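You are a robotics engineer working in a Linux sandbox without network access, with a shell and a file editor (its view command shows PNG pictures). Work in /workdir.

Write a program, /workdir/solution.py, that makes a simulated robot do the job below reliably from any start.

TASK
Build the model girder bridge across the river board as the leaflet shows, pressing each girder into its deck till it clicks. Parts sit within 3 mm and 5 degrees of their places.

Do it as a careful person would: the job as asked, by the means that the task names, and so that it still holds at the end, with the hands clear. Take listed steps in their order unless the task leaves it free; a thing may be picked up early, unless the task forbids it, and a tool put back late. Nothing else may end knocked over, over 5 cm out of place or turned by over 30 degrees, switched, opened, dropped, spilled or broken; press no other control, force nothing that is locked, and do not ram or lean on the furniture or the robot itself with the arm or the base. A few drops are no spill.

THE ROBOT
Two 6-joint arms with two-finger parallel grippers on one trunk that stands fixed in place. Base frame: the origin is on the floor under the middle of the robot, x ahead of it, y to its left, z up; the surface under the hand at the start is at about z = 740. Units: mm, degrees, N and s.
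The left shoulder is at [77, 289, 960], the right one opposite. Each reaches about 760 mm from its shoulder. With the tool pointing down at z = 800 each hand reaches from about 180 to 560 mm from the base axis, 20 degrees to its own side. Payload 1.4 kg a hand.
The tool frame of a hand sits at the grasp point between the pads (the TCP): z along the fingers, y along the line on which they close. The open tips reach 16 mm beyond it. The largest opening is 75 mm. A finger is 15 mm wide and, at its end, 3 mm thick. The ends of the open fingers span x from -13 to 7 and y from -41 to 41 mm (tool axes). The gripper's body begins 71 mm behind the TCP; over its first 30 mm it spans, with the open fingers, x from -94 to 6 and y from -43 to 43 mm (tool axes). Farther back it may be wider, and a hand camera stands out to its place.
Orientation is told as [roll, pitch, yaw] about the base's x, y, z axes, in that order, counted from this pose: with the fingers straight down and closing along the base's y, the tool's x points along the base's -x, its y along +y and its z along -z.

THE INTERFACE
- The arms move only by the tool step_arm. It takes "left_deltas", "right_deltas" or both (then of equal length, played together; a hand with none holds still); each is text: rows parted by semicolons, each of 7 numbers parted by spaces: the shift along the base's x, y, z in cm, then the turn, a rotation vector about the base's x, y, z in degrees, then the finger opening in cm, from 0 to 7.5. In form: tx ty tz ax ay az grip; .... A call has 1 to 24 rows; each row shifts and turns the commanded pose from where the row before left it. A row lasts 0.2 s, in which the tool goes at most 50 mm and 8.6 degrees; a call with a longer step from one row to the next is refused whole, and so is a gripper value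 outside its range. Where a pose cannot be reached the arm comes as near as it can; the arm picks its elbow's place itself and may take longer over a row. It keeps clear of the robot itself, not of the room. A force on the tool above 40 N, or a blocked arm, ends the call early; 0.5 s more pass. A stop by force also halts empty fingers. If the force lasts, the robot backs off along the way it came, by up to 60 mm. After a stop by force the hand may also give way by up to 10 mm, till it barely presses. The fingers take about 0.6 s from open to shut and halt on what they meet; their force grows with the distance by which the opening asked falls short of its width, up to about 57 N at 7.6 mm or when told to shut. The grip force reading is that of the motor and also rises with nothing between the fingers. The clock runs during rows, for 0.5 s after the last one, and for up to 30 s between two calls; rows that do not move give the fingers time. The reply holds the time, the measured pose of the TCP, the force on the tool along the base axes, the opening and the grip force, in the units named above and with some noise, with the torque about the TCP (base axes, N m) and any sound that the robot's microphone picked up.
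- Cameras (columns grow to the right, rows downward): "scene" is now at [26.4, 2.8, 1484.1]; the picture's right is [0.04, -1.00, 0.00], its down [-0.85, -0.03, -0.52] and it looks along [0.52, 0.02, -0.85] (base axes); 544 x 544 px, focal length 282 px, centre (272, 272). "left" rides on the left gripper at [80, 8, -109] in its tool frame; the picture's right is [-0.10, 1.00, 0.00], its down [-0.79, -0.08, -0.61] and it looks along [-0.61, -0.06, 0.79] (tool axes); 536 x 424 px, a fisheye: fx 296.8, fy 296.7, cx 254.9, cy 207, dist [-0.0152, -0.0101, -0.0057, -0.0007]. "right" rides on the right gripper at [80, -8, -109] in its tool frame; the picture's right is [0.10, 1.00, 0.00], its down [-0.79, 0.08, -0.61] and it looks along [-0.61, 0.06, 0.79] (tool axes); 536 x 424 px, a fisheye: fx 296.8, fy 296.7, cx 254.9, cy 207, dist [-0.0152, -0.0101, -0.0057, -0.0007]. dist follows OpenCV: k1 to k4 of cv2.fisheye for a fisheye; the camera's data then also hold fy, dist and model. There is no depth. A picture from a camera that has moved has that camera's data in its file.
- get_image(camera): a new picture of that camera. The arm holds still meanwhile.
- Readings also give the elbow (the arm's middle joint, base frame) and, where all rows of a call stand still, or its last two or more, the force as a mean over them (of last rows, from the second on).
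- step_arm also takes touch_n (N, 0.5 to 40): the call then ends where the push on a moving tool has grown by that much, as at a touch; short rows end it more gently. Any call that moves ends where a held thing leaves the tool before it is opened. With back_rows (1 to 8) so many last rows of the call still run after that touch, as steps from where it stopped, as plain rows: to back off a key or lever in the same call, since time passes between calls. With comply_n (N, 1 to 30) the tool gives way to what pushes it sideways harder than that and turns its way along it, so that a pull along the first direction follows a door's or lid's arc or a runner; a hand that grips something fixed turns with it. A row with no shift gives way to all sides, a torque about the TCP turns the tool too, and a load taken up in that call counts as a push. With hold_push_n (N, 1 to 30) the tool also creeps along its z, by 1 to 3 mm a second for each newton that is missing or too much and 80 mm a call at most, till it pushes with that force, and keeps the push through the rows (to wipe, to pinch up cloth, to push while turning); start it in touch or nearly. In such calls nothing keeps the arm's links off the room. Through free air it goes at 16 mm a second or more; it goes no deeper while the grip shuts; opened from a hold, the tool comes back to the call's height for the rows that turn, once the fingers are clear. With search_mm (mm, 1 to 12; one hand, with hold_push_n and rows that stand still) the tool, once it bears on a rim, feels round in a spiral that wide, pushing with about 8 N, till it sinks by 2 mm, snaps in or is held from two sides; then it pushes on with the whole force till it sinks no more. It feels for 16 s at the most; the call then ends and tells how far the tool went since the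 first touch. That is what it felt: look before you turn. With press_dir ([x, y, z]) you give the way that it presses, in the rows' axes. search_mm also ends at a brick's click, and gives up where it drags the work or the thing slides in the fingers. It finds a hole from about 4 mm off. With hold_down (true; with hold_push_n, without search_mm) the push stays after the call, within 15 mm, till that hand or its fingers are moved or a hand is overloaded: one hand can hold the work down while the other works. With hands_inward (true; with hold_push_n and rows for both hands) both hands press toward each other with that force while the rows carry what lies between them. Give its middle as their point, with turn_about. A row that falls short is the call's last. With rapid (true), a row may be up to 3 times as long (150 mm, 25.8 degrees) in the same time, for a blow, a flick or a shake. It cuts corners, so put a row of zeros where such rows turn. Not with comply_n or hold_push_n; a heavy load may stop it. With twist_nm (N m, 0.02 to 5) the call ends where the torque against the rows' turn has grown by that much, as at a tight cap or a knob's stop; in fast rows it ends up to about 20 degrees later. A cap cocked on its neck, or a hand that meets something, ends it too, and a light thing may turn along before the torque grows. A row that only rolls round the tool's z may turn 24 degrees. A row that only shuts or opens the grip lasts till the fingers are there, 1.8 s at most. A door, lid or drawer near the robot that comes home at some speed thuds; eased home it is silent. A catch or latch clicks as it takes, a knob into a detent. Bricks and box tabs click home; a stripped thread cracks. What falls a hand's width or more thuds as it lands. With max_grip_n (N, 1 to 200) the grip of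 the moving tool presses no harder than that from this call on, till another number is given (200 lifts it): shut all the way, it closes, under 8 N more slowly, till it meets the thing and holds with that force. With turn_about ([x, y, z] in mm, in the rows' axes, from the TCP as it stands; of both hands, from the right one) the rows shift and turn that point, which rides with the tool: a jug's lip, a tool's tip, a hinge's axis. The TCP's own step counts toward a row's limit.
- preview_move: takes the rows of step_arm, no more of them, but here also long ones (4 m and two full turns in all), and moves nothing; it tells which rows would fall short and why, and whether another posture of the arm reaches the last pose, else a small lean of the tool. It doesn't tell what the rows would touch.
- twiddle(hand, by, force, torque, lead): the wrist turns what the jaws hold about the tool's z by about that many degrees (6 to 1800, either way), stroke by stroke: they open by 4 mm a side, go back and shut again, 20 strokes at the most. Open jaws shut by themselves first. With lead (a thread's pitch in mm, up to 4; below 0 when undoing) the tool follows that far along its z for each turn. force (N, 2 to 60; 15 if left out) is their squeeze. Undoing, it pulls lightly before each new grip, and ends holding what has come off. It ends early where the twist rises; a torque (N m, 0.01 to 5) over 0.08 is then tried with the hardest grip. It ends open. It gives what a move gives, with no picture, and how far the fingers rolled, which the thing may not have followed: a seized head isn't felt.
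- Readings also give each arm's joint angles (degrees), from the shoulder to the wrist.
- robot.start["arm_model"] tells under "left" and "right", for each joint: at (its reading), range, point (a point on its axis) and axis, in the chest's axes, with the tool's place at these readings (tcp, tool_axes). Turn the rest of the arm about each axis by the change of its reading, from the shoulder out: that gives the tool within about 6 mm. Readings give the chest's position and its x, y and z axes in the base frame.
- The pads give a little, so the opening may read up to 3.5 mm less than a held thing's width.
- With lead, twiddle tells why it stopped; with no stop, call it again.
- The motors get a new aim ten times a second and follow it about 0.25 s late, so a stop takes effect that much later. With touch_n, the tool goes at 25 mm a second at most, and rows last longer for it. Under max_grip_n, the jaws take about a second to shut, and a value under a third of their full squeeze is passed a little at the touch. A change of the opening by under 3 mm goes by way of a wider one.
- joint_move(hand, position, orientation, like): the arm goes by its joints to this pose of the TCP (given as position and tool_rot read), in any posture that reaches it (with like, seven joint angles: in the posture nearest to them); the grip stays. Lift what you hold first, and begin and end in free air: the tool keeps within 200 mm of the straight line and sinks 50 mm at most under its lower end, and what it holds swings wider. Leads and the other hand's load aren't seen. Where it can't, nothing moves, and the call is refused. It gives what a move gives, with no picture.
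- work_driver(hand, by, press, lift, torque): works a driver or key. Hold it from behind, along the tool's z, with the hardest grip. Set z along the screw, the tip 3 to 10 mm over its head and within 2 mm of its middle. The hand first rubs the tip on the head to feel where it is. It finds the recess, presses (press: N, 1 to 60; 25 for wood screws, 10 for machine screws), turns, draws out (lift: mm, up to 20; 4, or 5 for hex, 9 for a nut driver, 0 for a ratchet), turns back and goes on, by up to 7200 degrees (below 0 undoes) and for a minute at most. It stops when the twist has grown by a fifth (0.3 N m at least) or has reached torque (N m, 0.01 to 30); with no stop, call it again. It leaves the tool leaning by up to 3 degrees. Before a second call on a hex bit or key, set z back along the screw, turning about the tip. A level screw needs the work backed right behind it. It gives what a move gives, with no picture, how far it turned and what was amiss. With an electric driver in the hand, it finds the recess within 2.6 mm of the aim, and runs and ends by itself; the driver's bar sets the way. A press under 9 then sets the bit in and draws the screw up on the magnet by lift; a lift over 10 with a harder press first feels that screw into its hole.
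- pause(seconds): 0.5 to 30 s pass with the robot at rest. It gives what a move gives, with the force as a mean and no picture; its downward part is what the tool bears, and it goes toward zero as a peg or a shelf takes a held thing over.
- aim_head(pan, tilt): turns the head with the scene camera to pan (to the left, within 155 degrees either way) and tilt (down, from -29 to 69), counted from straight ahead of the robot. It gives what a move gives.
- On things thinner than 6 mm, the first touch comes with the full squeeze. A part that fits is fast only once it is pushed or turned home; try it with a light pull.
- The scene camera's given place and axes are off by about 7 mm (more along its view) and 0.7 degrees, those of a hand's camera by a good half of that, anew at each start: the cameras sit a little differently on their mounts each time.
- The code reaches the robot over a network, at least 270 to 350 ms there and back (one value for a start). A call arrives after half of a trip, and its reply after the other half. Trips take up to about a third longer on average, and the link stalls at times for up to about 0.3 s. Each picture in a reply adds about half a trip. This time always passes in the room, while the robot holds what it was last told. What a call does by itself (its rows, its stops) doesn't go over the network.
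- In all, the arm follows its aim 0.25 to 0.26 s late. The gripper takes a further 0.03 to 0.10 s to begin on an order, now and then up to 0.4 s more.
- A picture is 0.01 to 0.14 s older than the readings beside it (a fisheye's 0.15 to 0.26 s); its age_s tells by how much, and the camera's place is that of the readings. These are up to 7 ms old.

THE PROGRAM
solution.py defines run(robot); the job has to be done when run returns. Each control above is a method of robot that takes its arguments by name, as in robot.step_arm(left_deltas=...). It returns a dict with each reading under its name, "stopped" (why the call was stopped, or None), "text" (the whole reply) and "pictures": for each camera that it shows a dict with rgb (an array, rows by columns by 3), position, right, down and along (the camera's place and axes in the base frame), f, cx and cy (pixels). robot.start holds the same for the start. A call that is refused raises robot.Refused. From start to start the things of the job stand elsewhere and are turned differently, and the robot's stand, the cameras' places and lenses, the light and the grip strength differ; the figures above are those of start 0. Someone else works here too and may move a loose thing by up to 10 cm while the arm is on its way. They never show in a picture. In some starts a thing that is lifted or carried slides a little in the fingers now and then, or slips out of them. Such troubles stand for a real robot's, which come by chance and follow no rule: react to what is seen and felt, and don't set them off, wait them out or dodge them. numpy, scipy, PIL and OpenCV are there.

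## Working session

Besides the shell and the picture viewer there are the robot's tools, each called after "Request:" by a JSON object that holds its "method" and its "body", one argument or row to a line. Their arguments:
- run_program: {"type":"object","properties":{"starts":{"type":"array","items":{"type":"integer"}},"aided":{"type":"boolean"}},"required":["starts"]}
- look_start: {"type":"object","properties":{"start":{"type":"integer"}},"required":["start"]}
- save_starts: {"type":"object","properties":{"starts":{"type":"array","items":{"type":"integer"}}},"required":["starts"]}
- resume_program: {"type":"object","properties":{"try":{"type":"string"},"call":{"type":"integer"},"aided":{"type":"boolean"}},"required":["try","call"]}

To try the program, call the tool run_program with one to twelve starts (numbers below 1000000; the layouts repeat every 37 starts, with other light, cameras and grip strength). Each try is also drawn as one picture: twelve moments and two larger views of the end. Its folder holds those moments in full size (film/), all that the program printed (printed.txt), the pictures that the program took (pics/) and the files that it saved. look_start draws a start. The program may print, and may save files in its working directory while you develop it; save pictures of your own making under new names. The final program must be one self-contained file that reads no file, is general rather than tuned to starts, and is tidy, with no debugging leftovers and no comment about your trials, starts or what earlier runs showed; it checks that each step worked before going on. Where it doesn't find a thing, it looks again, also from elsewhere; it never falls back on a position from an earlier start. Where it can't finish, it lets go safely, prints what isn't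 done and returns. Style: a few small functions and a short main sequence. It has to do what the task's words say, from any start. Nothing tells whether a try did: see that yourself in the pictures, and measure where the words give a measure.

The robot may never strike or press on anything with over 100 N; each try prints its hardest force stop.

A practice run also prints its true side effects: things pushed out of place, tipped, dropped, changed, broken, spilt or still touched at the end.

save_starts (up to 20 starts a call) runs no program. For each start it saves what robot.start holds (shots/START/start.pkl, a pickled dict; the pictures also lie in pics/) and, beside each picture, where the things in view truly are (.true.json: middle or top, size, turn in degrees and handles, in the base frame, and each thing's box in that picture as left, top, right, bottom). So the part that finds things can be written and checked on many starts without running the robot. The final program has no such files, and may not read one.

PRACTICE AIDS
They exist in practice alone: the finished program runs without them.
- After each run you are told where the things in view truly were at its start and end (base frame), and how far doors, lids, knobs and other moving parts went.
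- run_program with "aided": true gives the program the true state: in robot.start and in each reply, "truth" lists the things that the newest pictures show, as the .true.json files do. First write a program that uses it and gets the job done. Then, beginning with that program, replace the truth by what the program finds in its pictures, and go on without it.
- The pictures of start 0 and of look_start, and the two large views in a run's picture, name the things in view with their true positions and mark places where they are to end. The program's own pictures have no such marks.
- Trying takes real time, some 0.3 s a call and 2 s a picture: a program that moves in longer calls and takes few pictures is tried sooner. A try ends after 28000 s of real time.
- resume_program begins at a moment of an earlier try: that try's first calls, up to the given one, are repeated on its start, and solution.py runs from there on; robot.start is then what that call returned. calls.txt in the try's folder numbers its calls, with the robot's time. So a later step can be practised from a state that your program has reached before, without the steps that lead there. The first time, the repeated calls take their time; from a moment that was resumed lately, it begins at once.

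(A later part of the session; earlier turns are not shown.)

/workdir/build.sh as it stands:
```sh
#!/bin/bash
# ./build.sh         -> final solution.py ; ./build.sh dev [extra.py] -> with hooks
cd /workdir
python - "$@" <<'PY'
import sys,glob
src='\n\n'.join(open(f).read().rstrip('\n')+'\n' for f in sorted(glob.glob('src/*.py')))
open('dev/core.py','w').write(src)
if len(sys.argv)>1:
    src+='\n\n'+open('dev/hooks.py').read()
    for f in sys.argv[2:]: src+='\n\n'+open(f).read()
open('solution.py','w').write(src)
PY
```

```bash
cd /workdir; cat src/60_site.py src/65_seeing.py
```

```text
# ---------------------------------------------------------------- the parts and how they can be held

PAD = np.array([-2, 0, 8])
ACROSS, ALONG, UPRIGHT = spin('z', 90), np.eye(3), spin('x', 90)
STANDING = [np.eye(4)]
MASONRY = 'abutment', 'footing', 'pier'


def tipped(axis, rise, angles=(90,)):
    return [pose((0, 0, rise), spin(axis, angle * sign)) for angle in angles for sign in SIGNS]


def peg_pinches(x, y, z):
    return [((x, y, z + 12.5), spin('z', yaw), 6, 6) for yaw in range(0, 180, 30)]


def pinches(closing, width, cost, xs, ys, zs):
    """Places for the pads: the point between them, the turn that takes y to their line, the width and a cost."""
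    return [(point, closing, width, cost + norm(point[:2]) / 30) for point in grid(xs, ys, zs)]


class Kind:
    """A sort of part: its shape, how it can lie, how deep it goes onto its seat and all the ways to hold it."""

    def __init__(self, name, solids, rests, depth, firm, loose=(), turns=(0, 180)):
        self.name, self.solids, self.rests, self.depth, self.turns = name, solids, rests, depth, turns
        self.squeeze = 200 if name == 'girder' else 22
        self.level = TABLE + {'deck': 10, 'bracing': 10, 'river board': 0, 'rack': 0}.get(name, 3)
        angles = grid(range(0, 360, 10), (0, 180))
        every = [*firm, *loose]
        tools = np.vstack([pose(point, closing @ spin('yz', angles)) @ pose(-PAD) for point, closing, *_ in every])
        widths, costs = np.repeat([pinch[2:] for pinch in every], len(angles), axis=0).T
        openings = np.minimum(widths + 14, 75)
        skin = hand_points(tools, openings)
        free = distance(skin, solids).min(1) > .7
        self.grasps, self.widths, self.openings, self.costs = tools[free], widths[free], openings[free], costs[free]
        self.firm, self.doubts = np.flatnonzero(free) < len(firm) * len(angles), np.zeros((2, free.sum()))
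        skin = np.hstack([skin[free], hand_points(backed(self.grasps, 50), self.openings)])
        reaches = (skin @ unit(np.delete(grid(*[(-1, 0, 1)] * 3), 13, 0)).T).max(1)
        self.clash = np.where((reaches[:, None] + reaches[:, ::-1]).min(-1) > -8, np.inf, 0)


def kit():
    """The kinds of things, by name."""
    kinds = [
        Kind('river board', river_shape(), STANDING, 0, peg_pinches(-22, 0, 20),
             pinches(spin('y', -15) @ ACROSS, 0, 0, [-88], [0], [18])),
        Kind('rack', rack_shape(), STANDING, 0, pinches(ACROSS, 13, 0, (-75, -25), [0], [20])),
        Kind('abutment', abutment_shape(), STANDING + tipped('x', 20), 10,
             pinches(ALONG, 40, 0, (-22, 0, 22), [0], [42]),
             pinches(UPRIGHT, 56, 1, (-24, 24), [-10], [28]) + pinches(UPRIGHT, 66, 1, (-24, 24), [13], [33])
             + peg_pinches(0, -6.5, 56), turns=[0]),
        Kind('footing', footing_shape(), STANDING, 10, pinches(ALONG, 42, 0, (-20, 0, 20), [0], [15]),
             peg_pinches(-22, 0, 20) + peg_pinches(22, 0, 20)),
        Kind('pier', pier_shape(), STANDING + tipped('x', 17), 9, pinches(ALONG, 34, 0, (-18, 0, 18), [0], [25]),
             pinches(UPRIGHT, 36, 1, (-22, 22), [0], [18]) + peg_pinches(0, -8.7, 36) + peg_pinches(0, 8.7, 36)),
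        Kind('deck', deck_shape(), STANDING, 9, pinches(ACROSS, 58, 0, [0], (-55, -15, 15, 55), [12.5])),
        Kind('girder', girder_shape(), STANDING + tipped('y', 2.5, (20, 45, 68, 90)), 8,
             pinches(ACROSS, 5, 0, [0], (-47, -24, 0, 24, 47), [67]) + pinches(UPRIGHT, 11, 8, [0], (-26, 26), [67.5]),
             pinches(ACROSS, 4.4, 2, [0], (-62, 62), [47]) + pinches(UPRIGHT, 65, 1, (-9.5, 9.5), (-20, 20), [40.5])),
        Kind('bracing', bracing_shape(), STANDING, 8, pinches(ACROSS, 58, 0, [0], (-25, 0, 25), [11])
             + pinches(ALONG, 5.8, 6, [0], [0], [11]) + pinches(ACROSS, 9, 8, (-23.6, 23.6), (-24, 24), [11]))]
    return {kind.name: kind for kind in kinds}


class Part(Body):
    def __init__(self, world, kind):
        super().__init__(world, kind.name, kind.solids)
        self.kind, self.seated, self.clicked = kind, False, False
        self.grasp = self.tried = self.home = None

    def doubt_grasp(self):
        """Makes the grasp last tried, and those from about the same direction, less likely to be chosen."""
        if self.tried:
            side, grasp = self.tried
            self.kind.doubts[side] += 3 * (self.kind.grasps[:, :3, 2] @ self.kind.grasps[grasp, :3, 2] > .95)

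    def group(self):
        """The part with all that rides on it."""
        return [self] + [body for body in self.world.bodies() if body.parent is self]


class Site(World):
    """The robot and the kit on the table."""

    def __init__(self, robot):
        super().__init__()
        self.robot = robot
        self.arms = [Arm(self, robot, 'right', -1), Arm(self, robot, 'left', 1)]
        self.arms[1].other, self.arms[0].other = self.arms
        self.head = Camera(self, Frame(self, None, np.eye(4), np.zeros(6)), np.eye(4), (5, 5, 8, .5, .5, .5))
        counts = {'abutment': 2, 'deck': 2, 'girder': 4, 'bracing': 2}
        self.parts = {name: [Part(self, kind) for _ in range(counts.get(name, 1))] for name, kind in kit().items()}
        (self.river,), (self.rack,) = self.parts['river board'], self.parts['rack']
        self.stand = Body(self, 'stand', [block(0, 0, 324, 860, 790, 893, 'black')]
                          + [block(60, 300 * side, 130, 130, 890, 990, 'black') for side in SIGNS])
        self.leaflet = Body(self, 'leaflet', [block(220, 0, 200, 460, 0, 300, 'other')])
        self.leaflet.local, self.part = flat(700, 0, TABLE), self.river

    def read(self, reply):
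        self.part.clicked |= self.part.name == 'girder' and ('snap' in reply['text'] or 'click' in reply['text'])
        for arm in self.arms:
            arm.read(reply)

    def arm_at(self, y):
        return self.arms[int(y > 0)]

    def obstacles(self, *but):
        resting = [body for body in self.bodies() if not isinstance(body.parent, Arm) and body not in but]
        return resting + [self.stand, self.leaflet]
# ---------------------------------------------------------------- looking and finding

SIGHT = np.array([-.36, 0, .93])


def look(arm):
    picture = arm.robot.get_image(camera=arm.name)['pictures'][arm.name]
    arm.camera.loosen((.03, .03, .03, .01, .01, .01))
    return View(picture, arm.camera, arm.hand.solids[:10])


def effort(arm, tools):
    """The cost of hand poses that can also be left upward and backward. It grows toward the joints' limits."""
    margin = np.min([arm.margin(each) for each in (tools, raised(tools, 30), backed(tools, 50))], 0)
    return np.where(margin > 0, 8 * np.exp(-np.abs(margin) / 7), np.inf)


def parked(arm):
    return norm(arm.pose()[:3, 3] - (270, 440 * arm.side, 975)) < 30


def park(arm):
    if not parked(arm):
        arm.swing(flat(270, 440 * arm.side, 975, 35 * arm.side) @ pose(turn=DOWN))


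def make_way(arm):
    if not arm.other.held:
        park(arm.other)


def obscurity(arm, tools, part):
    """From 0 to 2 for each hand pose: how edge-on its camera sees a part, plus how much of it the other arm hides."""
    points = carry(part.pose(), part.points[::len(part.points) // 24])
    sights = (tools @ arm.bracket)[:, None, :3, 3] - points
    lines = points[:, None] + sights[:, :, None] * np.linspace(.1, .8, 12)[:, None]
    hidden = clearance(lines, [arm.other.hand, *arm.other.links]) < 0
    return 1 - np.abs(unit(sights) @ part.pose()[:3, 0]).mean(1) + hidden.mean(1)


def gaze(arm, point, way, lean=0, turn=0, held=None):
    """Turns a hand's camera on a point from some way off, with about the wished lean and turn."""
    make_way(arm)
    heading = np.degrees(np.arctan2(*(point - arm.foot[:3, 3])[1::-1]))
    leans, turns, ways = grid(range(-30, 60, 10), range(-90, 91, 15), way * np.array([1, 1.2, 1.5])).T
    tools = pose(point, spin('yz', np.c_[-leans, heading + turns]) @ DOWN) @ pose(-arm.bracket[:3, 3] - np.outer(ways, SIGHT))
    cost = effort(arm, tools) + np.abs(leans - lean) / 10 + np.abs(turns - turn) / 20 + 10 * ways / way
    cost += 30 - hand_room(tools, 75, arm.obstacles()) + np.maximum(860 - tools[:, 2, 3], 0)
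    if held:
        cost += 15 * obscurity(arm, tools, held)
    if cost.min() == np.inf:
        raise Trouble('a place is out of sight')
    arm.opening = 75
    arm.swing(*tools[np.argsort(cost)[:min((cost < np.inf).sum(), 12):3]])
    return arm


def guesses(site, view, part, middle, radius, rests):
    """The likeliest places of a part near a point, by the colours that its faces would cover."""
    shapes = [(inv(part.pose()) @ body.pose(), body.solids) for body in part.group()]
    faces = [(carry(local, points), normals @ local[:3, :3].T, paint)
             for local, solids in shapes for points, normals, paint in [face_points(solids, 400 // len(shapes))]]
    points, normals, paint = map(np.concatenate, zip(*faces))
    odds = view.odds([body for body in site.bodies() if body not in part.group() + [site.river]])

    def places(tries):
        return pose(np.c_[tries[:, :2], np.zeros(len(tries))], spin('z', tries[:, 2:3])) @ rests[tries[:, 3].astype(int)]

    def best(tries, count, blur):
        evidence = np.log(.1 + cv2.GaussianBlur(odds, (0, 0), blur))
        seen = (inv(view.place) @ places(tries)).astype(np.float32)
        spots = points.astype(np.float32) @ seen[:, :3, :3].mT + seen[:, None, :3, 3]
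        facing = -(normals.astype(np.float32) @ seen[:, :3, :3].mT * spots).sum(-1) / norm(spots, axis=-1) ** 3
        score = (np.maximum(facing, 0) * evidence[(*view.index(view.pixels(spots)), paint)]).sum(1)
        tries, kept = tries[np.argsort(-score)], []
        while len(tries) and len(kept) < count:
            kept.append(tries[0])
            tries = tries[(np.abs(tries - tries[0]) > (15, 15, 25, .5)).any(1)]
        return np.array(kept)

    offsets = np.linspace(-radius, radius, int(radius / 8) + 2)
    tries = grid(middle[0] + offsets, middle[1] + offsets, range(-80, 360 // len(part.kind.turns) - 80, 20), range(len(rests)))
    for count, spread in (40, 6), (20, 3), (12, 1.5):
        tries = best(tries, count, spread / 2)
        tries = np.vstack([tries] + [tries + RANDOM.normal(size=tries.shape) * (spread, spread, spread, 0) for _ in range(40)])
    return places(best(tries, 6, .7))


def has_room(site, part):
    """Whether a part, where it is thought to be, is clear of the things that are known."""
    others = site.obstacles(*part.group())
    twins = [norm(middle_of(other) - middle_of(part)) < 12 for other in others if other.name == part.name]
    return not any(twins) and clearance(carry(part.pose(), part.points), others) > -8


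def choose(site, view, part, options, least):
    """Fits a part to a view from each of the options (place, spread, trust) and keeps the best fit, if there is one."""
    before, best, state = site.state(), 0, site.state()
    for place, spread, trust in options:
        if place is None:
            part.loosen(spread)
        else:
            part.attach(None, spread, place)
        merit = site.match(view, part.group(), least)
        merit -= (1 - trust) * (merit + 20)
        if merit > best and (place is None or has_room(site, part)):
            best, state = merit, site.state()
        site.restore(before)
    site.restore(state)
    return bool(best > 0)


def stays(part):
    """The options that a part is where it was, or has slid on its support or between the pads."""
    normal = np.abs(part.local[1 if isinstance(part.parent, Arm) else 2, :3])
    spread = np.r_[1.1 - normal, .1 + normal]
    return [(None, .1 * spread, 1), (None, 2 * spread, .9)] + [(None, 7 * spread, .8)] * (not part.seated)


def see(site, view, part):
    """Brings the place of a part up to date. Tells whether it is about where it was thought to be."""
    return choose(site, view, part, stays(part), .3 if part.parent or part in (site.river, site.rack) else .35)


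def find(site, view, part, middle, radius):
    """Looks for a part all over a region of a view. Tells whether it was found."""
    board = part in (site.river, site.rack)
    by_water = not board and norm(site.river.pose()[:2, 3] - middle[:2]) < 240
    heights = (part.kind.level, TABLE + 20) if by_water or part.name == 'girder' else (part.kind.level,)
    rests = np.array([raised(rest, height) for rest in part.kind.rests for height in heights])
    spread = (4, 4, .5, .1, .1, 2) if board else [4] * 6
    options = [(place, spread, .8) for place in guesses(site, view, part, middle, radius, rests)]
    return choose(site, view, part, options + stays(part) * part.known, .42)


def middle_of(part):
    return carry(part.pose(), part.points.mean(0))


def gaze_at(site, part):
    middle = middle_of(part)
    view = look(gaze(site.arm_at(middle[1]), middle, 150 + np.ptp(part.points[:, 1]) / 2, 15))
    see(site, view, site.river)
    return view


def search(site, parts):
    """Looks for the unknown ones among the parts, ever farther from where they should be, and each find again from near."""
    missing = [part for part in parts if not part.known]
    spots = grid(range(260, 660, 95), range(-540, 620, 105))
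    spots = missing and spots[np.argsort(norm(spots - middle_of(missing[0])[:2], axis=1))[:24]].tolist()
    for spot in spots:
        view = look(gaze(site.arm_at(spot[1]), np.r_[spot, TABLE + 10], 320))
        see(site, view, site.river)
        for part in missing:
            part.known = find(site, view, part, np.array(spot), 170)
        for part in [part for part in missing if part.known]:
            view, part.known = gaze_at(site, part), False
            part.known = find(site, view, part, middle_of(part), 90)
        missing = [part for part in missing if not part.known]
        if not missing:
            return
```

```bash
cd /workdir; cat src/70_plan.py src/80_skills.py
```

```text
# ---------------------------------------------------------------- planning

def hold_costs(site, part, places):
    """The cost of holding a part, for each arm, each of the places and each grasp."""
    tools = places[:, None] @ part.kind.grasps
    costs = np.array([effort(arm, tools) for arm in site.arms])
    costs += np.maximum(TABLE + 105 - (tools @ site.arms[0].bracket)[..., 2, 3], 0) / 8
    able = costs.min(0) < np.inf
    openings = np.broadcast_to(part.kind.openings, able.shape)[able]
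    for way in 0, 40:
        room = hand_room(backed(tools[able], way), openings, site.obstacles(part))
        costs[:, able] += np.where(room > -3, 5 * np.exp(-np.abs(room) / 4) - 10 * np.minimum(room, 0), np.inf)
    return costs


def meeting_costs(site, part, places):
    """The same for a handover, where each wrist should keep to its own side."""
    wrists = backed(places[:, None] @ part.kind.grasps, 170)[..., 1, 3]
    return hold_costs(site, part, places) + [np.maximum(90 - arm.side * wrists, 0) / 8 for arm in site.arms]


class Route:
    """The best ways to bring a part to its seat: straight, by a rest on the water, or from hand to hand.

    For each arm and grasp, `options` has the cost of the remaining way by each stop, and `onward` the least of them.
    """

    def __init__(self, site, part, base, seat):
        kind, river = part.kind, site.river.pose()
        seats = np.array([seat @ flat(0, 0, 0, turn) for turn in kind.turns])
        rests = np.array([flat(-20, y, 20, yaw) for y, yaw in grid((-90, 90), range(0, 360, 30))])[:24 * (kind.name in MASONRY)]
        turns = grid((0, -90, 90), range(0, 360, 30))
        meetings = pose((max(river[0, 3] - 150, 340), 0, 890), spin('yz', turns)) @ pose(-part.points.mean(0))
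        self.stops = [(what, place) for what, places in (('seat', seats), ('rest', rests), ('meeting', meetings)) for place in places]
        seat = hold_costs(site, part, base.pose() @ seats) + np.where(kind.firm, kind.doubts[:, None], np.inf)
        rest = hold_costs(site, part, river @ rests)
        meeting = meeting_costs(site, part, meetings) + np.abs(turns[:, :1]) / 30
        self.onward = seat.min(1) + kind.costs
        for _ in range(2):
            retake = (rest + self.onward[:, None]).min((0, 2))[:, None]
            takeover = [[(kind.clash[:, cost < np.inf] + cost[cost < np.inf]).min(1, initial=np.inf) for cost in costs]
                        for costs in (meeting + self.onward[:, None])[::-1]]
            self.options = np.hstack([seat, rest + retake + 10, meeting + takeover + 12])
            self.onward = self.options.min(1) + kind.costs + kind.doubts
# ---------------------------------------------------------------- taking and placing

def check(site, eyes, *parts, wary=False):
    """Brings the places of the parts up to date by the given hands' cameras. If wary, it also looks round for loose ones."""
    if any(arm.held and not arm.holds() for arm in site.arms):
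        raise Trouble(f'the {site.part.name} slipped out of the fingers')
    views = [look(arm) for arm in eyes]
    for part in parts:
        before = part.pose()
        seen = [wary and not part.parent and find(site, view, part, middle_of(part), 110) or see(site, view, part)
                for view in views]
        moved = norm(gap(before, part.pose())[:3]) > 20 and not isinstance(part.parent, Arm)
        if moved or not (any(seen) or part.seated):
            raise Trouble(f'the {part.name} is not where it was')


def watch(part):
    """Brings the free hand to where its camera sees the held part from the side."""
    return gaze(part.parent.other, middle_of(part), 250, 30, held=part)


def cheapest(site, part, costs):
    """The arm and the grasp with the least cost."""
    if costs.min() == np.inf:
        raise Trouble(f'the {part.name} cannot be reached')
    side, grasp = part.tried = np.unravel_index(costs.argmin(), costs.shape)
    return site.arms[side], grasp


def guide(site, arm, part, grasp):
    """Guides the open hand onto a part by eye."""
    def tool(way):
        return backed(part.pose() @ part.kind.grasps[grasp], way)

    make_way(arm)
    arm.opening = part.kind.openings[grasp]
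    arm.swing(tool(50))
    check(site, [arm], *[site.rack] * (part.parent is site.rack), part, wary=True)
    for way in 22, 0:
        arm.move(tool(way))
        check(site, [arm], part)
    arm.move(tool(0))


def pinch(site, arm, part, grasp):
    guide(site, arm, part, grasp)
    arm.grip(0, part.kind.squeeze)
    if not arm.grips(part, grasp):
        raise Trouble(f'the fingers missed the {part.name}')


def let_go(arm):
    """Opens the hand and draws it back."""
    arm.relax()
    arm.held = None
    arm.grip(arm.width + 16)
    arm.slide(backed(arm.pose(), 55))


def pick(site, part, costs):
    """Takes a part from where it lies, or from the other hand."""
    arm, grasp = cheapest(site, part, costs)
    pinch(site, arm, part, grasp)
    part.attach(arm, 1.5)
    arm.held, part.grasp = part, grasp
    if arm.other.held:
        let_go(arm.other)
    else:
        arm.slide(raised(arm.pose(), 28))
    if part.name != 'girder':
        check(site, [arm], part)


class Landing:
    """The setting down of a held part onto a place on a base."""

    def __init__(self, site, part, base, place, depth):
        self.site, self.part, self.base, self.place, self.depth = site, part, base, place, depth
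        self.arm, self.eyes, self.aim = part.parent, [part.parent], np.zeros(2)

    def tool(self, height, aside=(0, 0), tilt=(0, 0)):
        return self.base.pose() @ self.place @ pose((*self.aim + aside, height), spin('xy', tilt)) @ inv(self.part.local)

    def pushing(self, tool, force):
        """The command under which the part, at this tool pose, presses down with a force."""
        return self.arm.joints_for(tool) + self.arm.strain((tool @ self.part.local)[:3, 3], (0, 0, -force))

    def miss(self, eyes):
        """Looks how far the part is off its place."""
        check(self.site, eyes, *dict.fromkeys([self.site.river, self.base, self.part]))
        return gap(np.eye(4), inv(self.base.pose() @ self.place) @ self.part.pose())

    def approach(self):
        make_way(self.arm)
        self.arm.swing(self.tool(self.depth + 22))
        if self.part.name not in MASONRY:
            self.eyes.insert(0, watch(self.part))
        check(self.site, self.eyes[:1], self.site.river, self.part, wary=True)

    def hover(self, height, *slant):
        self.arm.slide(self.tool(height + 8, *slant))
        self.miss(self.eyes)
        for above in 4.5, 2, 0:
            self.arm.move(self.tool(height + above, *slant), 99)

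    def lower(self):
        self.hover(self.depth + 1.5)
        self.arm.go(self.arm.joints_for(self.tool(-4)), pace=3)

    def feed(self, side):
        """Lowers a girder lightly: straight, or tilted to a side and drawn along till its tabs catch in their slots."""
        ahead = abs(side) * np.sign(self.part.local[2, 1])
        drag, tilt = 2 * np.array([side, ahead]), np.array([-2.5 * ahead, 5 * side])
        low = self.depth + 2.4 * abs(side)
        self.hover(low + 1.5, -drag, tilt)
        tools = (self.tool(low, -drag, tilt), self.tool(low - 1, 1.5 * drag, tilt),
                 self.tool(self.depth - 2, 1.5 * drag, tilt * (0, 1)), self.tool(self.depth - 3))
        keys = [self.arm.rest] + [self.pushing(tool, 1.7) for tool in tools]
        self.arm.play(np.vstack([np.linspace(a, b, 4 + 2 * abs(side))[1:] for a, b in zip(keys, keys[1:])]))

    def press(self):
        """Presses a girder down, harder and harder, till it clicks or is seen to be all the way down."""
        self.aim = np.zeros(2)
        for force in 3, 7, 14:
            if not self.part.clicked:
                self.arm.go(self.pushing(self.tool(0), force), pace=5)
        self.part.clicked = self.part.clicked or self.miss(self.eyes[:1])[2] < 1.8

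    def settle(self, attempt):
        """One try at getting the part all the way down. A miss shifts the aim of the next."""
        girder = self.part.name == 'girder'
        side = (0, 1, 0, -1)[attempt % 4] * girder
        self.feed(side) if girder else self.lower()
        miss = np.zeros(6) if self.part.clicked else self.miss(self.eyes[:1])
        if girder and miss[2] < self.depth - .5:
            self.press()
        elif not side:
            self.aim = np.clip(.6 * (self.aim - miss[:2]), -1.5, 1.5)
        self.arm.relax()
        return self.part.clicked if girder else miss[2] < 2.5

    def release(self):
        """Lets go, and makes sure that the part has stayed behind."""
        arm, part, hold = self.arm, self.part, self.part.local
        part.attach(self.site.river, 1)
        let_go(arm)
        try:
            self.miss(self.eyes[:1])
        except Trouble:
            arm.grip(0, part.kind.squeeze)
            if arm.grips(part, part.grasp):
                arm.held = part
                part.attach(arm, 3, hold)
            raise


def set_down(site, part, base, place, depth):
    landing = Landing(site, part, base, place, depth)
    landing.approach()
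    if not any(landing.settle(attempt) for attempt in range(10)):
        raise Trouble(f'the {part.name} does not go onto its place')
    landing.release()


def hand_over(site, part, route, place):
    giver = part.parent
    make_way(giver)
    giver.swing(place @ inv(part.local))
    check(site, [watch(part)], part)
    costs = meeting_costs(site, part, part.pose()[None])[:, 0] + route.onward + part.kind.clash[part.grasp]
    costs[site.arms.index(giver)] = np.inf
    pick(site, part, costs)


def filled(site, name, base, seat):
    """Whether a part sits right on a seat. If so, it counts as built in from now on."""
    for part in site.parts[name]:
        for turn in part.kind.turns:
            place = base.pose() @ seat @ flat(0, 0, 0, turn)
            near = (norm(gap(place, part.pose()).reshape(2, 3), axis=1) < (2.7 + 3 * part.clicked, 4)).all()
            if near and part.known and not isinstance(part.parent, Arm) and (part.clicked or name != 'girder'):
                part.attach(site.river, .3, inv(site.river.pose()) @ place)
                part.seated = True
                return True
    return False


def install(site, name, base, seat):
    """Brings the handiest part of a kind to a seat on a base."""
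    def pick_costs(part):
        return hold_costs(site, part, part.pose()[None])[:, 0] + route.onward

    if not any(arm.held for arm in site.arms):
        search(site, site.parts[name])
    if filled(site, name, base, seat):
        return
    parts = [part for part in site.parts[name] if part.known and not (part.seated or part.clicked)]
    if not parts:
        raise Trouble(f'no {name} was found')
    route = Route(site, parts[0], base, seat)
    site.part = part = min(parts, key=lambda part: -1 if isinstance(part.parent, Arm) else pick_costs(part).min())
    for _ in range(5):
        if not isinstance(part.parent, Arm):
            pick(site, part, pick_costs(part))
        stop, place = route.stops[route.options[site.arms.index(part.parent), :, part.grasp].argmin()]
        if stop == 'meeting':
            hand_over(site, part, route, place)
        elif stop == 'rest':
            set_down(site, part, site.river, place, 0)
            part.attach(None, 1)
        else:
            set_down(site, part, base, place, part.kind.depth)
            break
    if not filled(site, name, base, seat):
        raise Trouble(f'the {name} does not sit right')
```

```bash
cd /workdir; cat src/85_boards.py src/87_mishaps.py src/90_job.py; cat dev/hooks.py; cat dev/all.sh
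```

```text
# ---------------------------------------------------------------- moving the boards

def drag(site, arm, board, goal):
    """Slides a board along x step by step, with a force that grows while it sticks."""
    start, way, force = arm.pose(), np.sign(goal - board.pose()[0, 3]), 1.5
    for _ in range(24):
        before, step = arm.pose(), min(way * (goal - board.pose()[0, 3]), 9 - 3 * way)
        if step < 2.5:
            return
        tool = pose((before[0, 3] - start[0, 3] + way * step, 0, 0)) @ start
        arm.go(arm.joints_for(tool) + arm.strain(before[:3, 3], force * np.array([way, 0, .25 * (way > 0)])), pace=20)
        moved = gap(before, arm.pose())[:3] * (1, 1, 0)
        force = min(force + 1.5 * (way * moved[0] < step / 2), 13)
        board.local = pose(moved) @ board.local
        check(site, [arm], board)


def shift(site, board, *goals):
    """Slides a board to each of the goals in turn. It is held by a peg or a rail, or else pushed at its side."""
    kind, site.part, way = board.kind, board, goals[0] - board.pose()[0, 3]
    costs = hold_costs(site, board, board.pose()[None])[:, 0] + kind.costs + kind.doubts
    costs += [effort(arm, pose((way, 0, 0)) @ board.pose() @ kind.grasps) for arm in site.arms]
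    if board is site.river:
        costs += np.where(kind.firm == (way < 0), 5 * np.abs(kind.grasps[:, 0, 1]) + 3 * kind.grasps[:, 2, 2], np.inf)
    arm, grasp = cheapest(site, board, costs)
    (pinch if kind.firm[grasp] else guide)(site, arm, board, grasp)
    for goal in goals:
        drag(site, arm, board, goal)
    let_go(arm)
    if abs(board.pose()[0, 3] - goals[-1]) > 14:
        raise Trouble(f'the {board.name} does not slide')


def draw_near(site, board, wish, limit):
    """Draws a far board toward the wished x, and a little back again to leave room beside it.

    It goes no farther from its place than it may stay, unless it would then lie beyond the limit.
    """
    goal = np.clip(board.home[0, 3] - 43, wish, limit)
    if board.known and board.pose()[0, 3] > goal + 12:
        shift(site, board, goal - 13, goal)


def put_back(site, board):
    if board.known and board.pose()[0, 3] < board.home[0, 3] - 48:
        shift(site, board, board.home[0, 3] - 32)
# ---------------------------------------------------------------- mishaps

def relocate(site, part):
    part.attach(None, 2)
    part.known = find(site, gaze_at(site, part), part, middle_of(part), 120) or part is site.river
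    return part.known


def give_up_rack(site):
    """Without the rack, its girders have to be looked for one by one."""
    for girder in site.rack.group()[1:]:
        girder.attach(None, 2)
        girder.known = False


def recover(site):
    """Brings the hands clear after a mishap, and looks for the part in work unless a hand still holds it."""
    part = site.part
    part.doubt_grasp()
    for arm in site.arms:
        if arm.opening < 75 and (part.clicked or not arm.holds()):
            let_go(arm)
    for arm in site.arms:
        if arm.held:
            arm.relax()
            return arm.slide(raised(arm.pose(), 25))
    if site.rack in (part, part.parent) and not relocate(site, site.rack):
        give_up_rack(site)
    elif not (part.seated or part.parent is site.rack and see(site, gaze_at(site, part), part)):
        relocate(site, part)


def persist(site, action, *jobs):
    """Does an action for each job. After a mishap it recovers and tries again, with empty hands on another job first."""
    waiting, mishaps, shaken = list(jobs), 0, False
    while waiting:
        try:
            if shaken:
                recover(site)
                if not any(arm.held for arm in site.arms):
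                    waiting.append(waiting.pop(0))
            shaken = False
            action(site, *waiting[0])
            waiting.pop(0)
        except Trouble as trouble:
            mishaps, shaken = mishaps + 1, True
            if mishaps > 12:
                raise
            print(f'Trying again: {trouble}.')


def lay_aside(site, arm):
    """Lowers the held part over a free spot nearby."""
    points = carry(arm.held.pose(), arm.held.points[::3])
    shifts = grid(range(-200, 1, 40), range(-160, 161, 40), [TABLE + 14 - points[:, 2].min()])
    tools = pose(shifts) @ arm.pose()
    room = np.minimum(hand_room(tools, arm.width, site.obstacles()), clearance(points + shifts[:, None], site.obstacles()))
    tool = tools[(effort(arm, tools) - room + norm(shifts, axis=1) / 100).argmin()]
    arm.swing(raised(tool, 30))
    arm.slide(raised(tool, -8))


def withdraw(site):
    """Empties both hands and takes them away from the work."""
    for arm in site.arms:
        with suppress(Trouble):
            if arm.holds() and not arm.held.clicked:
                lay_aside(site, arm)
        with suppress(Trouble):
            if arm.held or arm.opening == 0:
                let_go(arm)
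            park(arm)
# ---------------------------------------------------------------- the job

def get_bearings(site):
    """Measures where each camera sits on its hand, finds the river board, and learns each arm's errors from it."""
    river = site.river
    for arm in site.arms:
        site.match(View(site.robot.start['pictures'][arm.name], arm.camera), [arm.hand], .2)
    for arm in site.arms:
        park(arm)
    for pan, tilt in (0, 55), (15, 50), (-15, 60):
        site.robot.aim_head(pan=pan, tilt=tilt)
        picture = site.robot.get_image(camera='scene')['pictures']['scene']
        site.head.parent.local = camera_pose(picture)
        river.known = find(site, View(picture, site.head), river, (550, 0), 200)
        if river.known:
            break
    else:
        raise Trouble('the river board was not found')
    site.leaflet.local = pose(river.pose()[:3, 3])
    for arm in site.arms:
        for y, way, lean, turn in (40, 330, 10, 0), (150, 220, 10, -50), (150, 220, 10, 50), (90, 200, 40, 0):
            see(site, look(gaze(arm, carry(river.pose(), (0, y * arm.side, 20)), way, lean, turn)), river)
    river.home = river.pose()


def survey(site, names, x, y):
    """Finds the loose parts of some kinds, starting where the kit keeps them beside the river board."""
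    parts = [part for name in names for part in site.parts[name] if not part.known]
    for part in parts:
        part.local = site.river.home @ pose((x, y, 0))
    search(site, parts)


def find_rack(site):
    for x, girder in zip((-75, -25, 25, 75), site.parts['girder']):
        girder.attach(site.rack, (.5, 2, .3, .2, 1.5, .3), flat(x, 0, 7))
        girder.known = True
    survey(site, ['rack'], -100, -370)
    site.rack.home = site.rack.pose()
    if not site.rack.known:
        give_up_rack(site)


def inspect(site):
    """Looks over the whole bridge with both hands."""
    unseen = [part for parts in site.parts.values() for part in parts if part.seated]
    for arm in site.arms:
        for y, lean in (50, 45), (140, 20):
            view = look(gaze(arm, carry(site.river.pose(), (0, y * arm.side, 90)), 260, lean))
            see(site, view, site.river)
            unseen = [part for part in unseen if not see(site, view, part)]
    if unseen:
        raise Trouble(f'the {unseen[0].name} is not seen in its place')


def build(site):
    """The steps of the leaflet: abutments and footing, pier, decks, far girders, near girders, bracings."""
    def girders(x):
        return [('girder', deck, flat(x * np.sign(deck.local[0, 0]), 0, 2)) for deck in decks]

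    river, rack = site.river, site.rack
    persist(site, draw_near, (river, 535, 556))
    persist(site, find_rack, ())
    persist(site, survey, (['deck', 'bracing'], -200, 0), (MASONRY, -130, 370))
    persist(site, install, ('abutment', river, flat(0, -182.6, 20, 180)), ('abutment', river, flat(0, 182.6, 20)),
            ('footing', river, flat(0, 0, 20)))
    persist(site, install, ('pier', river, flat(0, 0, 40)))
    persist(site, install, *[('deck', river, flat(0, 92 * sign, 76)) for sign in SIGNS])
    decks = sorted(site.parts['deck'], key=lambda deck: abs(deck.pose()[1, 3]))
    persist(site, install, *girders(23.5))
    persist(site, draw_near, (rack, 475, 483))
    persist(site, install, *girders(-23.5))
    persist(site, install, *[('bracing', deck, flat(0, 0, 75)) for deck in decks])
    persist(site, put_back, [rack], [river])


def run(robot):
    site = Site(robot)
    try:
        get_bearings(site)
        build(site)
        inspect(site)
        print('The bridge is built.')
    except (Trouble, robot.Refused) as trouble:
        missing = [part.name for parts in list(site.parts.values())[2:] for part in parts if not part.seated]
        print(f'Stopped, as {trouble}. Not yet built in: {", ".join(missing) or "nothing"}.')
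    finally:
        withdraw(site)
# ================= dev hooks
import pickle as _pk, time as _time, os as _os
np.set_printoptions(precision=2,suppress=True,linewidth=200,formatter={'float':lambda v:('%.1f'%v).replace('-0.0','0').replace('.0','')})
class D: steps=[]; truth={}; calls=0; n=0; views=[]; t=0; view=None; cheat=False; site=None; t0=_time.process_time(); log=[]; draw=True
NAMES={'river board':'river board','rack':'girder board','abutment':'stone abutment','footing':'pointed pier footing','pier':'stone pier','deck':'bridge deck','girder':'lattice girder','bracing':'top bracing'}
_logf=open('log.txt','w'); _print=print
def print(*a,**k): _print(*a,**k,file=_logf,flush=True)
class Spy:
    def __init__(s,robot): s.r=robot; s.start=robot.start; s.Refused=robot.Refused
    def __getattr__(s,name):
        def call(**k):
            r=getattr(s.r,name)(**k); D.calls+=1; D.t=r.get('t',D.t)
            if r.get('truth'): D.truth=r['truth']
            if r.get('stopped'): print('   STOP',D.calls,r['stopped'])
            extra=[l for l in r['text'].split('\n') if not l.startswith(('t:','left_','right_','chest','head','taken','left joints','right joints','stops so far','every row','stopped in'))]
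            if name=='step_arm': D.steps.append((D.calls,k,{a:b for a,b in r.items() if a not in('pictures','text','truth')}))
            if extra: print('   TEXT',D.calls,extra)
            return r
        return call
def true_poses(name):
    out=[]
    for t in D.truth:
        if t['name']==NAMES[name]:
            out.append(flat(*t['centre'][:2],t['foot_top_z'][0],t['yaw']+90))
    return out
def overlay(view):
    site=D.site; im=cv2.resize(np.clip(view.lens['rgb']*min(2.,200/np.percentile(view.lens['rgb'],95)),0,255).astype('u1'),None,fx=2,fy=2,interpolation=cv2.INTER_CUBIC)
    for pts,col in getattr(view,'marks',[]):
        for u,v in pts:
            cv2.circle(im,(int((u*2+.5)*8),int((v*2+.5)*8)),7,col,-1,cv2.LINE_AA,3)
    cv2.putText(im,'%d %s'%(view.no,getattr(view,'said','')),(5,im.shape[0]-8),0,.6,(255,255,0),2)
    cv2.imwrite('o%03d.jpg'%view.no,im[...,::-1],[1,85])
_vinit=View.__init__
def _init(s,picture,camera,covers=()):
    _vinit(s,picture,camera,covers); s.no=D.calls; s.marks=[]; s.said=''
    if not D.calls: s.no=900+D.n; D.n+=1
    s.rec=dict(no=s.no,picture=picture,place=s.place,local=camera.local,tint=camera.tint,truth=D.truth,fits=[],arm=getattr(camera.parent,'name',None),joints=getattr(camera.parent,'joints',None),width=getattr(camera.parent,'width',None))
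    D.views.append(s.rec)
View.__init__=_init
_match=World.match
def _m(s,view,bodies,least=.4):
    q=_match(s,view,bodies,least); D.log.append('%.2f/%d'%(s.support.mean(),q)); return q
World.match=_m
def terr(part):
    P=part.pose(); best=None
    for t in D.truth:
        if t['name']==NAMES[part.name]:
            c=carry(P,np.mean([np.min([s.low for s in part.solids],0),np.max([s.high for s in part.solids],0)],0)); d=c-t['centre']
            if best is None or norm(d)<norm(best[:3]): best=np.r_[d,(yaw_of(P)-t['yaw'])%180-90].round(1)
    return best
_choose=choose
def choose(site,view,b,options,least):
    D.log=[]; before=inv(view.camera.pose())@b.pose(); C=view.camera.pose()
    ok=_choose(site,view,b,options,least); view.place=view.camera.pose(); after=inv(view.place)@b.pose()
    print('  #%d %s %s %s d%s err%s'%(view.no,b.name,'ok' if ok else 'NO',' '.join(D.log),gap(C@before,C@after).round(1),terr(b) if ok else ''))
    bodies=b.group(); view.rec['place']=view.place; view.rec['fits'].append((b.name,ok,[(x.name,x.pose()) for x in bodies])); view.rec['bodies']=[(x.name,x.pose()) for x in dict.fromkeys(site.bodies()+[b]*ok)]
    if D.draw:
        for x in bodies if ok or b.known else []: view.marks.append((view.project(view.outline(x,list(dict.fromkeys(site.bodies()+bodies)))[0]),(0,255,0) if ok else (255,0,255)))
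        view.said+=' %s%s'%(b.name[:5],'' if ok else '?'); overlay(view)
    return ok
_move=Arm.move
def _mv(s,tool,*a,**k):
    c=D.calls; r=_move(s,tool,*a,**k); print('  move',s.name,D.calls,'calls',D.calls-c,'miss',gap(s.pose(),tool).round(1),'F',s.force,'q3 %.0f'%s.joints[2]); return r
Arm.move=_mv
_swing=Arm.swing
def _sw(s,tool,*a,**k):
    r=_swing(s,tool,*a,**k); print('  swing',s.name,D.calls,'at',tool[:3,3],'miss',gap(s.pose(),tool),'q',s.joints.round(0)); return r
Arm.swing=_sw
_sinit=Site.__init__
def _si(s,robot): _sinit(s,robot); D.site=s
Site.__init__=_si
_run=run
def run(robot):
    robot=Spy(robot); _pk.dump(robot.start,open('start.pkl','wb'))
    try: (globals().get('trial') or _run)(robot)
    except Exception as e:
        import traceback; print(traceback.format_exc()); _print('ENDED',repr(e)[:150])
    finally:
        for v in D.views: v['picture']=dict(v['picture'],rgb=cv2.imencode('.jpg',v['picture']['rgb'],[1,96])[1])
        _pk.dump(D.views,open('views.pkl','wb')); _pk.dump(D.steps,open('steps.pkl','wb')); _print('calls',D.calls,'t',D.t,'cpu %.0f'%(_time.process_time()-D.t0))
        if D.site:
            for a in D.site.arms: print(a.name,gap(a.foot,a.parent.pose()),a.local,gap(a.bracket,a.camera.local))

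_install=install
def install(site,name,base,seat):
    print('== install',name,seat[:3,3],'call',D.calls,'t',D.t,'cpu %.0f'%(_time.process_time()-D.t0)); return _install(site,name,base,seat)

class Abort(Exception): pass
_recover=recover; D.troubles=0
def recover(site):
    D.troubles+=1
    print('   TRUTH',[(t['centre'],t['yaw'],t['tilt']) for t in D.truth if t['name']==NAMES[site.part.name]])
    if D.troubles>5 or D.calls>1200: raise Abort('too many troubles')
    _recover(site)
    print('   TRUTH',[(t['centre'],t['yaw'],t['tilt']) for t in D.truth if t['name']==NAMES[site.part.name]])
_search=search; D.lost=0
def search(site,parts):
    _search(site,parts)
    if not all(p.known for p in parts):
        D.lost+=1; print('   LOST',[p.name for p in parts if not p.known])
        if D.lost>1: raise Abort('not found')

_cheapest=cheapest
def cheapest(site,part,costs):
    arm,g=_cheapest(site,part,costs); G=part.kind.grasps[g]
    print('  take',part.name,arm.name,g,costs.min().round(1),carry(G,PAD),*(part.pose()@G)[:3,:3].T[[0,2]]); return arm,g
_miss=Landing.miss
def _ms(s,eyes):
    m=_miss(s,eyes); print('   miss',D.calls,m,s.arm.force); return m
Landing.miss=_ms
_settle=Landing.settle
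def _st(s,n):
    r=_settle(s,n); print('   settle',n,r,s.aim); return r
Landing.settle=_st
_drag=drag
def drag(site,arm,board,goal):
    c=D.calls; _drag(site,arm,board,goal); print('   dragged',board.name,'goal %.0f'%goal,board.pose()[:3,3],'yaw %.1f'%yaw_of(board.pose()),'calls',D.calls-c,arm.rest-arm.joints,arm.force,arm.pose()[:3,3])
_withdraw=withdraw
def withdraw(site):
    import sys
    if sys.exc_info()[0] is None: _withdraw(site)
    _print('troubles',D.troubles,'seated',sum(p.seated for ps in site.parts.values() for p in ps))
#!/bin/bash
cd /workdir/dev; export OMP_NUM_THREADS=1 OPENBLAS_NUM_THREADS=1
L=${@:-$(seq 0 36)}; i=0; A=; B=
for n in $L; do if [ $((i%2)) = 0 ]; then A="$A $n"; else B="$B $n"; fi; i=$((i+1)); done
python dry.py $A > dry_a.txt 2>&1 & python dry.py $B > dry_b.txt 2>&1; wait
cat dry_a.txt dry_b.txt | uniq > dry.txt; cat dry.txt
```

```bash
cd /workdir; cat dev/dry.py; ./build.sh dev; SEED=2 WHY=1 dev/all.sh 1 9 | cut -c1-250 | tail -50
```

```text
"""Kinematic dry run of the whole program on a layout: perfect arm, perfect sight."""
from tp import *
import core,os
class Bot:
    class Refused(Exception): pass
    def __init__(s,n):
        s.start=pickle.load(open(f'/workdir/shots/{n}/start.pkl','rb')); s.calls=0; s.nrows=0
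        s.P={a:pose(s.start[a+'_position'],spin('xyz',s.start[a+'_tool_rot'])@DOWN) for a in('left','right')}; s.w={'left':75,'right':75}
    def reply(s):
        r={'text':'','stopped':None}
        for a,P in s.P.items():
            r[a+'_position']=P[:3,3]; r[a+'_tool_rot']=Rotation.from_matrix(P[:3,:3]@DOWN).as_euler('xyz',degrees=True); r[a+'_grip_width']=s.w[a]; r[a+'_ft_force']=[0,0,0]
        return r
    def preview_move(s,**k): return {'text':''}
    def aim_head(s,**k): pass
    def step_arm(s,**k):
        a='left' if 'left_deltas' in k else 'right'; s.calls+=1
        rows=np.array([r.split() for r in k[a+'_deltas'].split(';')],float); assert len(rows)<=24
        for r in rows:
            assert norm(r[:3])<=5 and norm(r[3:6])<=8.6,r
            s.P[a]=pose(s.P[a][:3,3]+10*r[:3],Rotation.from_rotvec(r[3:6],degrees=True).as_matrix()@s.P[a][:3,:3]); s.nrows+=1
        s.w[a]=10*r[6] or s.shut[a]
        return s.reply()
    shut={}
def say(*a): OUT.append(' '.join(str(x) for x in a))
def dry(n,dx=0):
    global OUT; OUT=[]; t0=time.process_time()
    bot=Bot(n); site=Site(bot); th=truth(n); true={}
    for name,parts in site.parts.items():
        for p,t in zip(parts,[t for t in th if t['name']==NAMES[name]]):
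            true[p]=flat(*t['centre'][:2],max(t['foot_top_z'][0],740),(t['yaw']+180)%180-90)
            if name=='abutment': true[p]=flat(*t['centre'][:2],max(t['foot_top_z'][0],740),t['yaw']+90)
    rng=np.random.default_rng(n+1000*int(os.environ.get('SEED',0)))
    if os.environ.get('SEED'):
        for arm in site.arms: arm.local=arm.local+np.r_[rng.normal(size=6)*(1.5,1.5,1.5,2,2,2),np.zeros(12)]; arm.parent.correct(rng.normal(size=6)*(4,4,4,.8,.8,.8))
    db=[t for t in th if t['name']=='deck board']; edge=[db[0]['centre'][0]+80 if db else true[site.parts['bracing'][0]][0,3]+123]
    river=site.river; river.local=true[river]; river.known=True; river.home=river.pose(); site.leaflet.local=pose(river.pose()[:3,3])
    core.look=lambda arm:None; core.see=lambda *a:True
    def find(site,view,part,middle,radius):
        if part.known: return True
        if part in true: part.attach(None,0,true[part]); return True
    core.find=find
    def search(site,parts):
        for p in parts:
            if not p.known:
                if p not in true: say('unseen',p.name); true[p]=flat(river.home[0,3]-100,river.home[1,3]+560,740)
                p.known=find(site,None,p,0,0); gaze_at(site,p)
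    core.search=search
    def cheapest(site,part,costs):
        arm,g=_cheapest(site,part,costs); bot.shut[arm.name]=part.kind.widths[g]; say(part.name[:3],arm.name[0].upper()+'%.0f'%costs.min()); return arm,g
    core.cheapest=cheapest
    def drag(site,arm,board,goal):
        d=goal-board.pose()[0,3]; tool=pose((d,0,0))@arm.pose(); m=arm.margin(tool); arm.slide(tool); board.local=pose((d,0,0))@board.local; say('drag%+.0f'%d+('(margin %.0f!)'%m if m<2 else ''))
        if board is river and goal-75<edge[0]:
            for p in site.parts['deck']+site.parts['bracing']:
                if p in true: true[p]=pose((goal-75-edge[0],0,0))@true[p]
            edge[0]=goal-75
        if board is river:
            for p in site.parts['deck']:
                if p in true: true[p]=pose((min(0,goal-75-carry(true[p],p.points)[:,0].max()),0,0))@true[p]
    core.drag=drag
    def settle(s,attempt):
        s.hover(s.depth+1.5); s.arm.move(s.tool(0)); s.part.clicked=s.part.name=='girder'
        m=gap(s.arm.pose(),s.tool(0))
        if norm(m)>1: say('SEATMISS',m)
        return True
    Landing.settle=settle
    def swing(s,*tools):
        _swing(s,*tools)
        m=gap(s.pose(),tools[0])
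        if norm(m)>2: say('MISS',m)
    Arm.swing=swing
    def passes(s,way):
        l=s.lack(way)
        if l>10:
            tools=s.parent.pose()@np.array([chain(*j+s.local[:6])[-1] for j in way]); load=carry(s.held.local,s.held.points[::3]) if s.held else np.zeros((1,3))
            R=np.array([[hand_room(tools,max(s.width,s.opening),[b]),clearance(load_points(tools,load),[b])] for b in s.obstacles()]); k=np.unravel_index(R.argmin(),R.shape)
            say('[LACK%.0f'%l,s.name[0],sys._getframe(3).f_code.co_name,s.obstacles()[k[0]].name,'HL'[k[1]],'room%.0f'%R.min(),'@%d/%d]'%(k[2],len(way)))
        return True
    Arm.passes=passes
    if os.environ.get('WHY'):
        def install(site,name,base,seat):
            if name in('girder','bracing'):
                ps=[p for p in site.parts[name] if p.known and not p.seated]; k=ps[0].kind
                seats=np.array([base.pose()@seat@flat(0,0,0,t) for t in k.turns]); c=hold_costs(site,ps[0],seats)+np.where(k.firm,0,np.inf)+k.costs
                say('\n  >>',name,seats[0][:3,3],'picks',[hold_costs(site,p,p.pose()[None]).min((1,2)).round() for p in ps],'seat',c.min((1,2)).round())
                for a in (0,1):
                    t,g=np.unravel_index(c[a].argmin(),c[a].shape); T=seats[t]@k.grasps[g]
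                    if c[a].min()<99: say('\n       ',a,carry(seats[t]@k.grasps[g],PAD)-seats[0][:3,3],'z',T[:3,2],'x',T[:3,0],'q',site.arms[a].joints_for(T).round(),'room %.0f'%hand_room(T[None],k.openings[g],site.obstacles(ps[0]))[0])
            _install(site,name,base,seat)
        core.install=install
    core.print=lambda t:say('\n   !!',t)
    try:
        for arm in site.arms: park(arm)
        build(site); inspect(site)
    except Trouble as e: say('\n   FAILED',e)
    print(n,'x%.0f'%river.home[0,3],*OUT,'| rows',bot.nrows,'cpu %.0f'%(time.process_time()-t0),flush=True)
_install=core.install; _cheapest=core.cheapest; _swing=Arm.swing
for n in sys.argv[1:]: dry(int(n))
        1 [ -1.4 -26.   67.5] z [ 1.  -0.2  0. ] x [ 0.2  1.  -0. ] q [-58.  76. -33. -47.  47.  89.] room 30 
   !! Trying again: the girder cannot be reached. 
  >> girder [ 527.7 -171.6  818. ] picks [array([inf, inf])] seat [2. 9.] 
        0 [ 1.3 24.  67. ] z [ 0.   0.8 -0.6] x [0.  0.6 0.8] q [ -3.  52. -18.  56.  53.  92.] room 11 
        1 [ -1.4 -26.   67.5] z [ 1.  -0.2  0. ] x [ 0.2  1.  -0. ] q [-58.  76. -33. -47.  47.  89.] room 30 
   !! Trying again: the girder cannot be reached. 
  >> girder [ 527.7 -171.6  818. ] picks [array([inf, inf])] seat [2. 9.] 
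        0 [ 1.3 24.  67. ] z [ 0.   0.8 -0.6] x [0.  0.6 0.8] q [ -3.  52. -18.  56.  53.  92.] room 11 
        1 [ -1.4 -26.   67.5] z [ 1.  -0.2  0. ] x [ 0.2  1.  -0. ] q [-58.  76. -33. -47.  47.  89.] room 30 
   !! Trying again: the girder cannot be reached. 
  >> girder [ 527.7 -171.6  818. ] picks [array([inf, inf])] seat [2. 9.] 
        0 [ 1.3 24.  67. ] z [ 0.   0.8 -0.6] x [0.  0.6 0.8] q [ -3.  52. -18.  56.  53.  92.] room 11 
        1 [ -1.4 -26.   67.5] z [ 1.  -0.2  0. ] x [ 0.2  1.  -0. ] q [-58.  76. -33. -47.  47.  89.] room 30 
   !! Trying again: the girder cannot be reached. 
  >> girder [ 527.7 -171.6  818. ] picks [array([inf, inf])] seat [2. 9.] 
        0 [ 1.3 24.  67. ] z [ 0.   0.8 -0.6] x [0.  0.6 0.8] q [ -3.  52. -18.  56.  53.  92.] room 11 
        1 [ -1.4 -26.   67.5] z [ 1.  -0.2  0. ] x [ 0.2  1.  -0. ] q [-58.  76. -33. -47.  47.  89.] room 30 
   !! Trying again: the girder cannot be reached. 
  >> girder [ 527.7 -171.6  818. ] picks [array([inf, inf])] seat [2. 9.] 
        0 [ 1.3 24.  67. ] z [ 0.   0.8 -0.6] x [0.  0.6 0.8] q [ -3.  52. -18.  56.  53.  92.] room 11 
        1 [ -1.4 -26.   67.5] z [ 1.  -0.2  0. ] x [ 0.2  1.  -0. ] q [-58.  76. -33. -47.  47.  89.] room 30 
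   !! Trying again: the girder cannot be reached. 
  >> girder [ 527.7 -171.6  818. ] picks [array([inf, inf])] seat [2. 9.] 
        0 [ 1.3 24.  67. ] z [ 0.   0.8 -0.6] x [0.  0.6 0.8] q [ -3.  52. -18.  56.  53.  92.] room 11 
        1 [ -1.4 -26.   67.5] z [ 1.  -0.2  0. ] x [ 0.2  1.  -0. ] q [-58.  76. -33. -47.  47.  89.] room 30 
   !! Trying again: the girder cannot be reached. 
  >> girder [ 527.7 -171.6  818. ] picks [array([inf, inf])] seat [2. 9.] 
        0 [ 1.3 24.  67. ] z [ 0.   0.8 -0.6] x [0.  0.6 0.8] q [ -3.  52. -18.  56.  53.  92.] room 11 
        1 [ -1.4 -26.   67.5] z [ 1.  -0.2  0. ] x [ 0.2  1.  -0. ] q [-58.  76. -33. -47.  47.  89.] room 30 
   !! Trying again: the girder cannot be reached. 
  >> girder [ 527.7 -171.6  818. ] picks [array([inf, inf])] seat [2. 9.] 
        0 [ 1.3 24.  67. ] z [ 0.   0.8 -0.6] x [0.  0.6 0.8] q [ -3.  52. -18.  56.  53.  92.] room 11 
        1 [ -1.4 -26.   67.5] z [ 1.  -0.2  0. ] x [ 0.2  1.  -0. ] q [-58.  76. -33. -47.  47.  89.] room 30 
   !! Trying again: the girder cannot be reached. 
  >> girder [ 527.7 -171.6  818. ] picks [array([inf, inf])] seat [2. 9.] 
        0 [ 1.3 24.  67. ] z [ 0.   0.8 -0.6] x [0.  0.6 0.8] q [ -3.  52. -18.  56.  53.  92.] room 11 
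        1 [ -1.4 -26.   67.5] z [ 1.  -0.2  0. ] x [ 0.2  1.  -0. ] q [-58.  76. -33. -47.  47.  89.] room 30 
   !! Trying again: the girder cannot be reached. 
  >> girder [ 527.7 -171.6  818. ] picks [array([inf, inf])] seat [2. 9.] 
        0 [ 1.3 24.  67. ] z [ 0.   0.8 -0.6] x [0.  0.6 0.8] q [ -3.  52. -18.  56.  53.  92.] room 11 
        1 [ -1.4 -26.   67.5] z [ 1.  -0.2  0. ] x [ 0.2  1.  -0. ] q [-58.  76. -33. -47.  47.  89.] room 30 
   !! Trying again: the girder cannot be reached. 
  >> girder [ 527.7 -171.6  818. ] picks [array([inf, inf])] seat [2. 9.] 
        0 [ 1.3 24.  67. ] z [ 0.   0.8 -0.6] x [0.  0.6 0.8] q [ -3.  52. -18.  56.  53.  92.] room 11 
        1 [ -1.4 -26.   67.5] z [ 1.  -0.2  0. ] x [ 0.2  1.  -0. ] q [-58.  76. -33. -47.  47.  89.] room 30 
   !! Trying again: the girder cannot be reached. 
  >> girder [ 527.7 -171.6  818. ] picks [array([inf, inf])] seat [2. 9.] 
        0 [ 1.3 24.  67. ] z [ 0.   0.8 -0.6] x [0.  0.6 0.8] q [ -3.  52. -18.  56.  53.  92.] room 11 
        1 [ -1.4 -26.   67.5] z [ 1.  -0.2  0. ] x [ 0.2  1.  -0. ] q [-58.  76. -33. -47.  47.  89.] room 30 
   FAILED the girder cannot be reached | rows 1781 cpu 44
```

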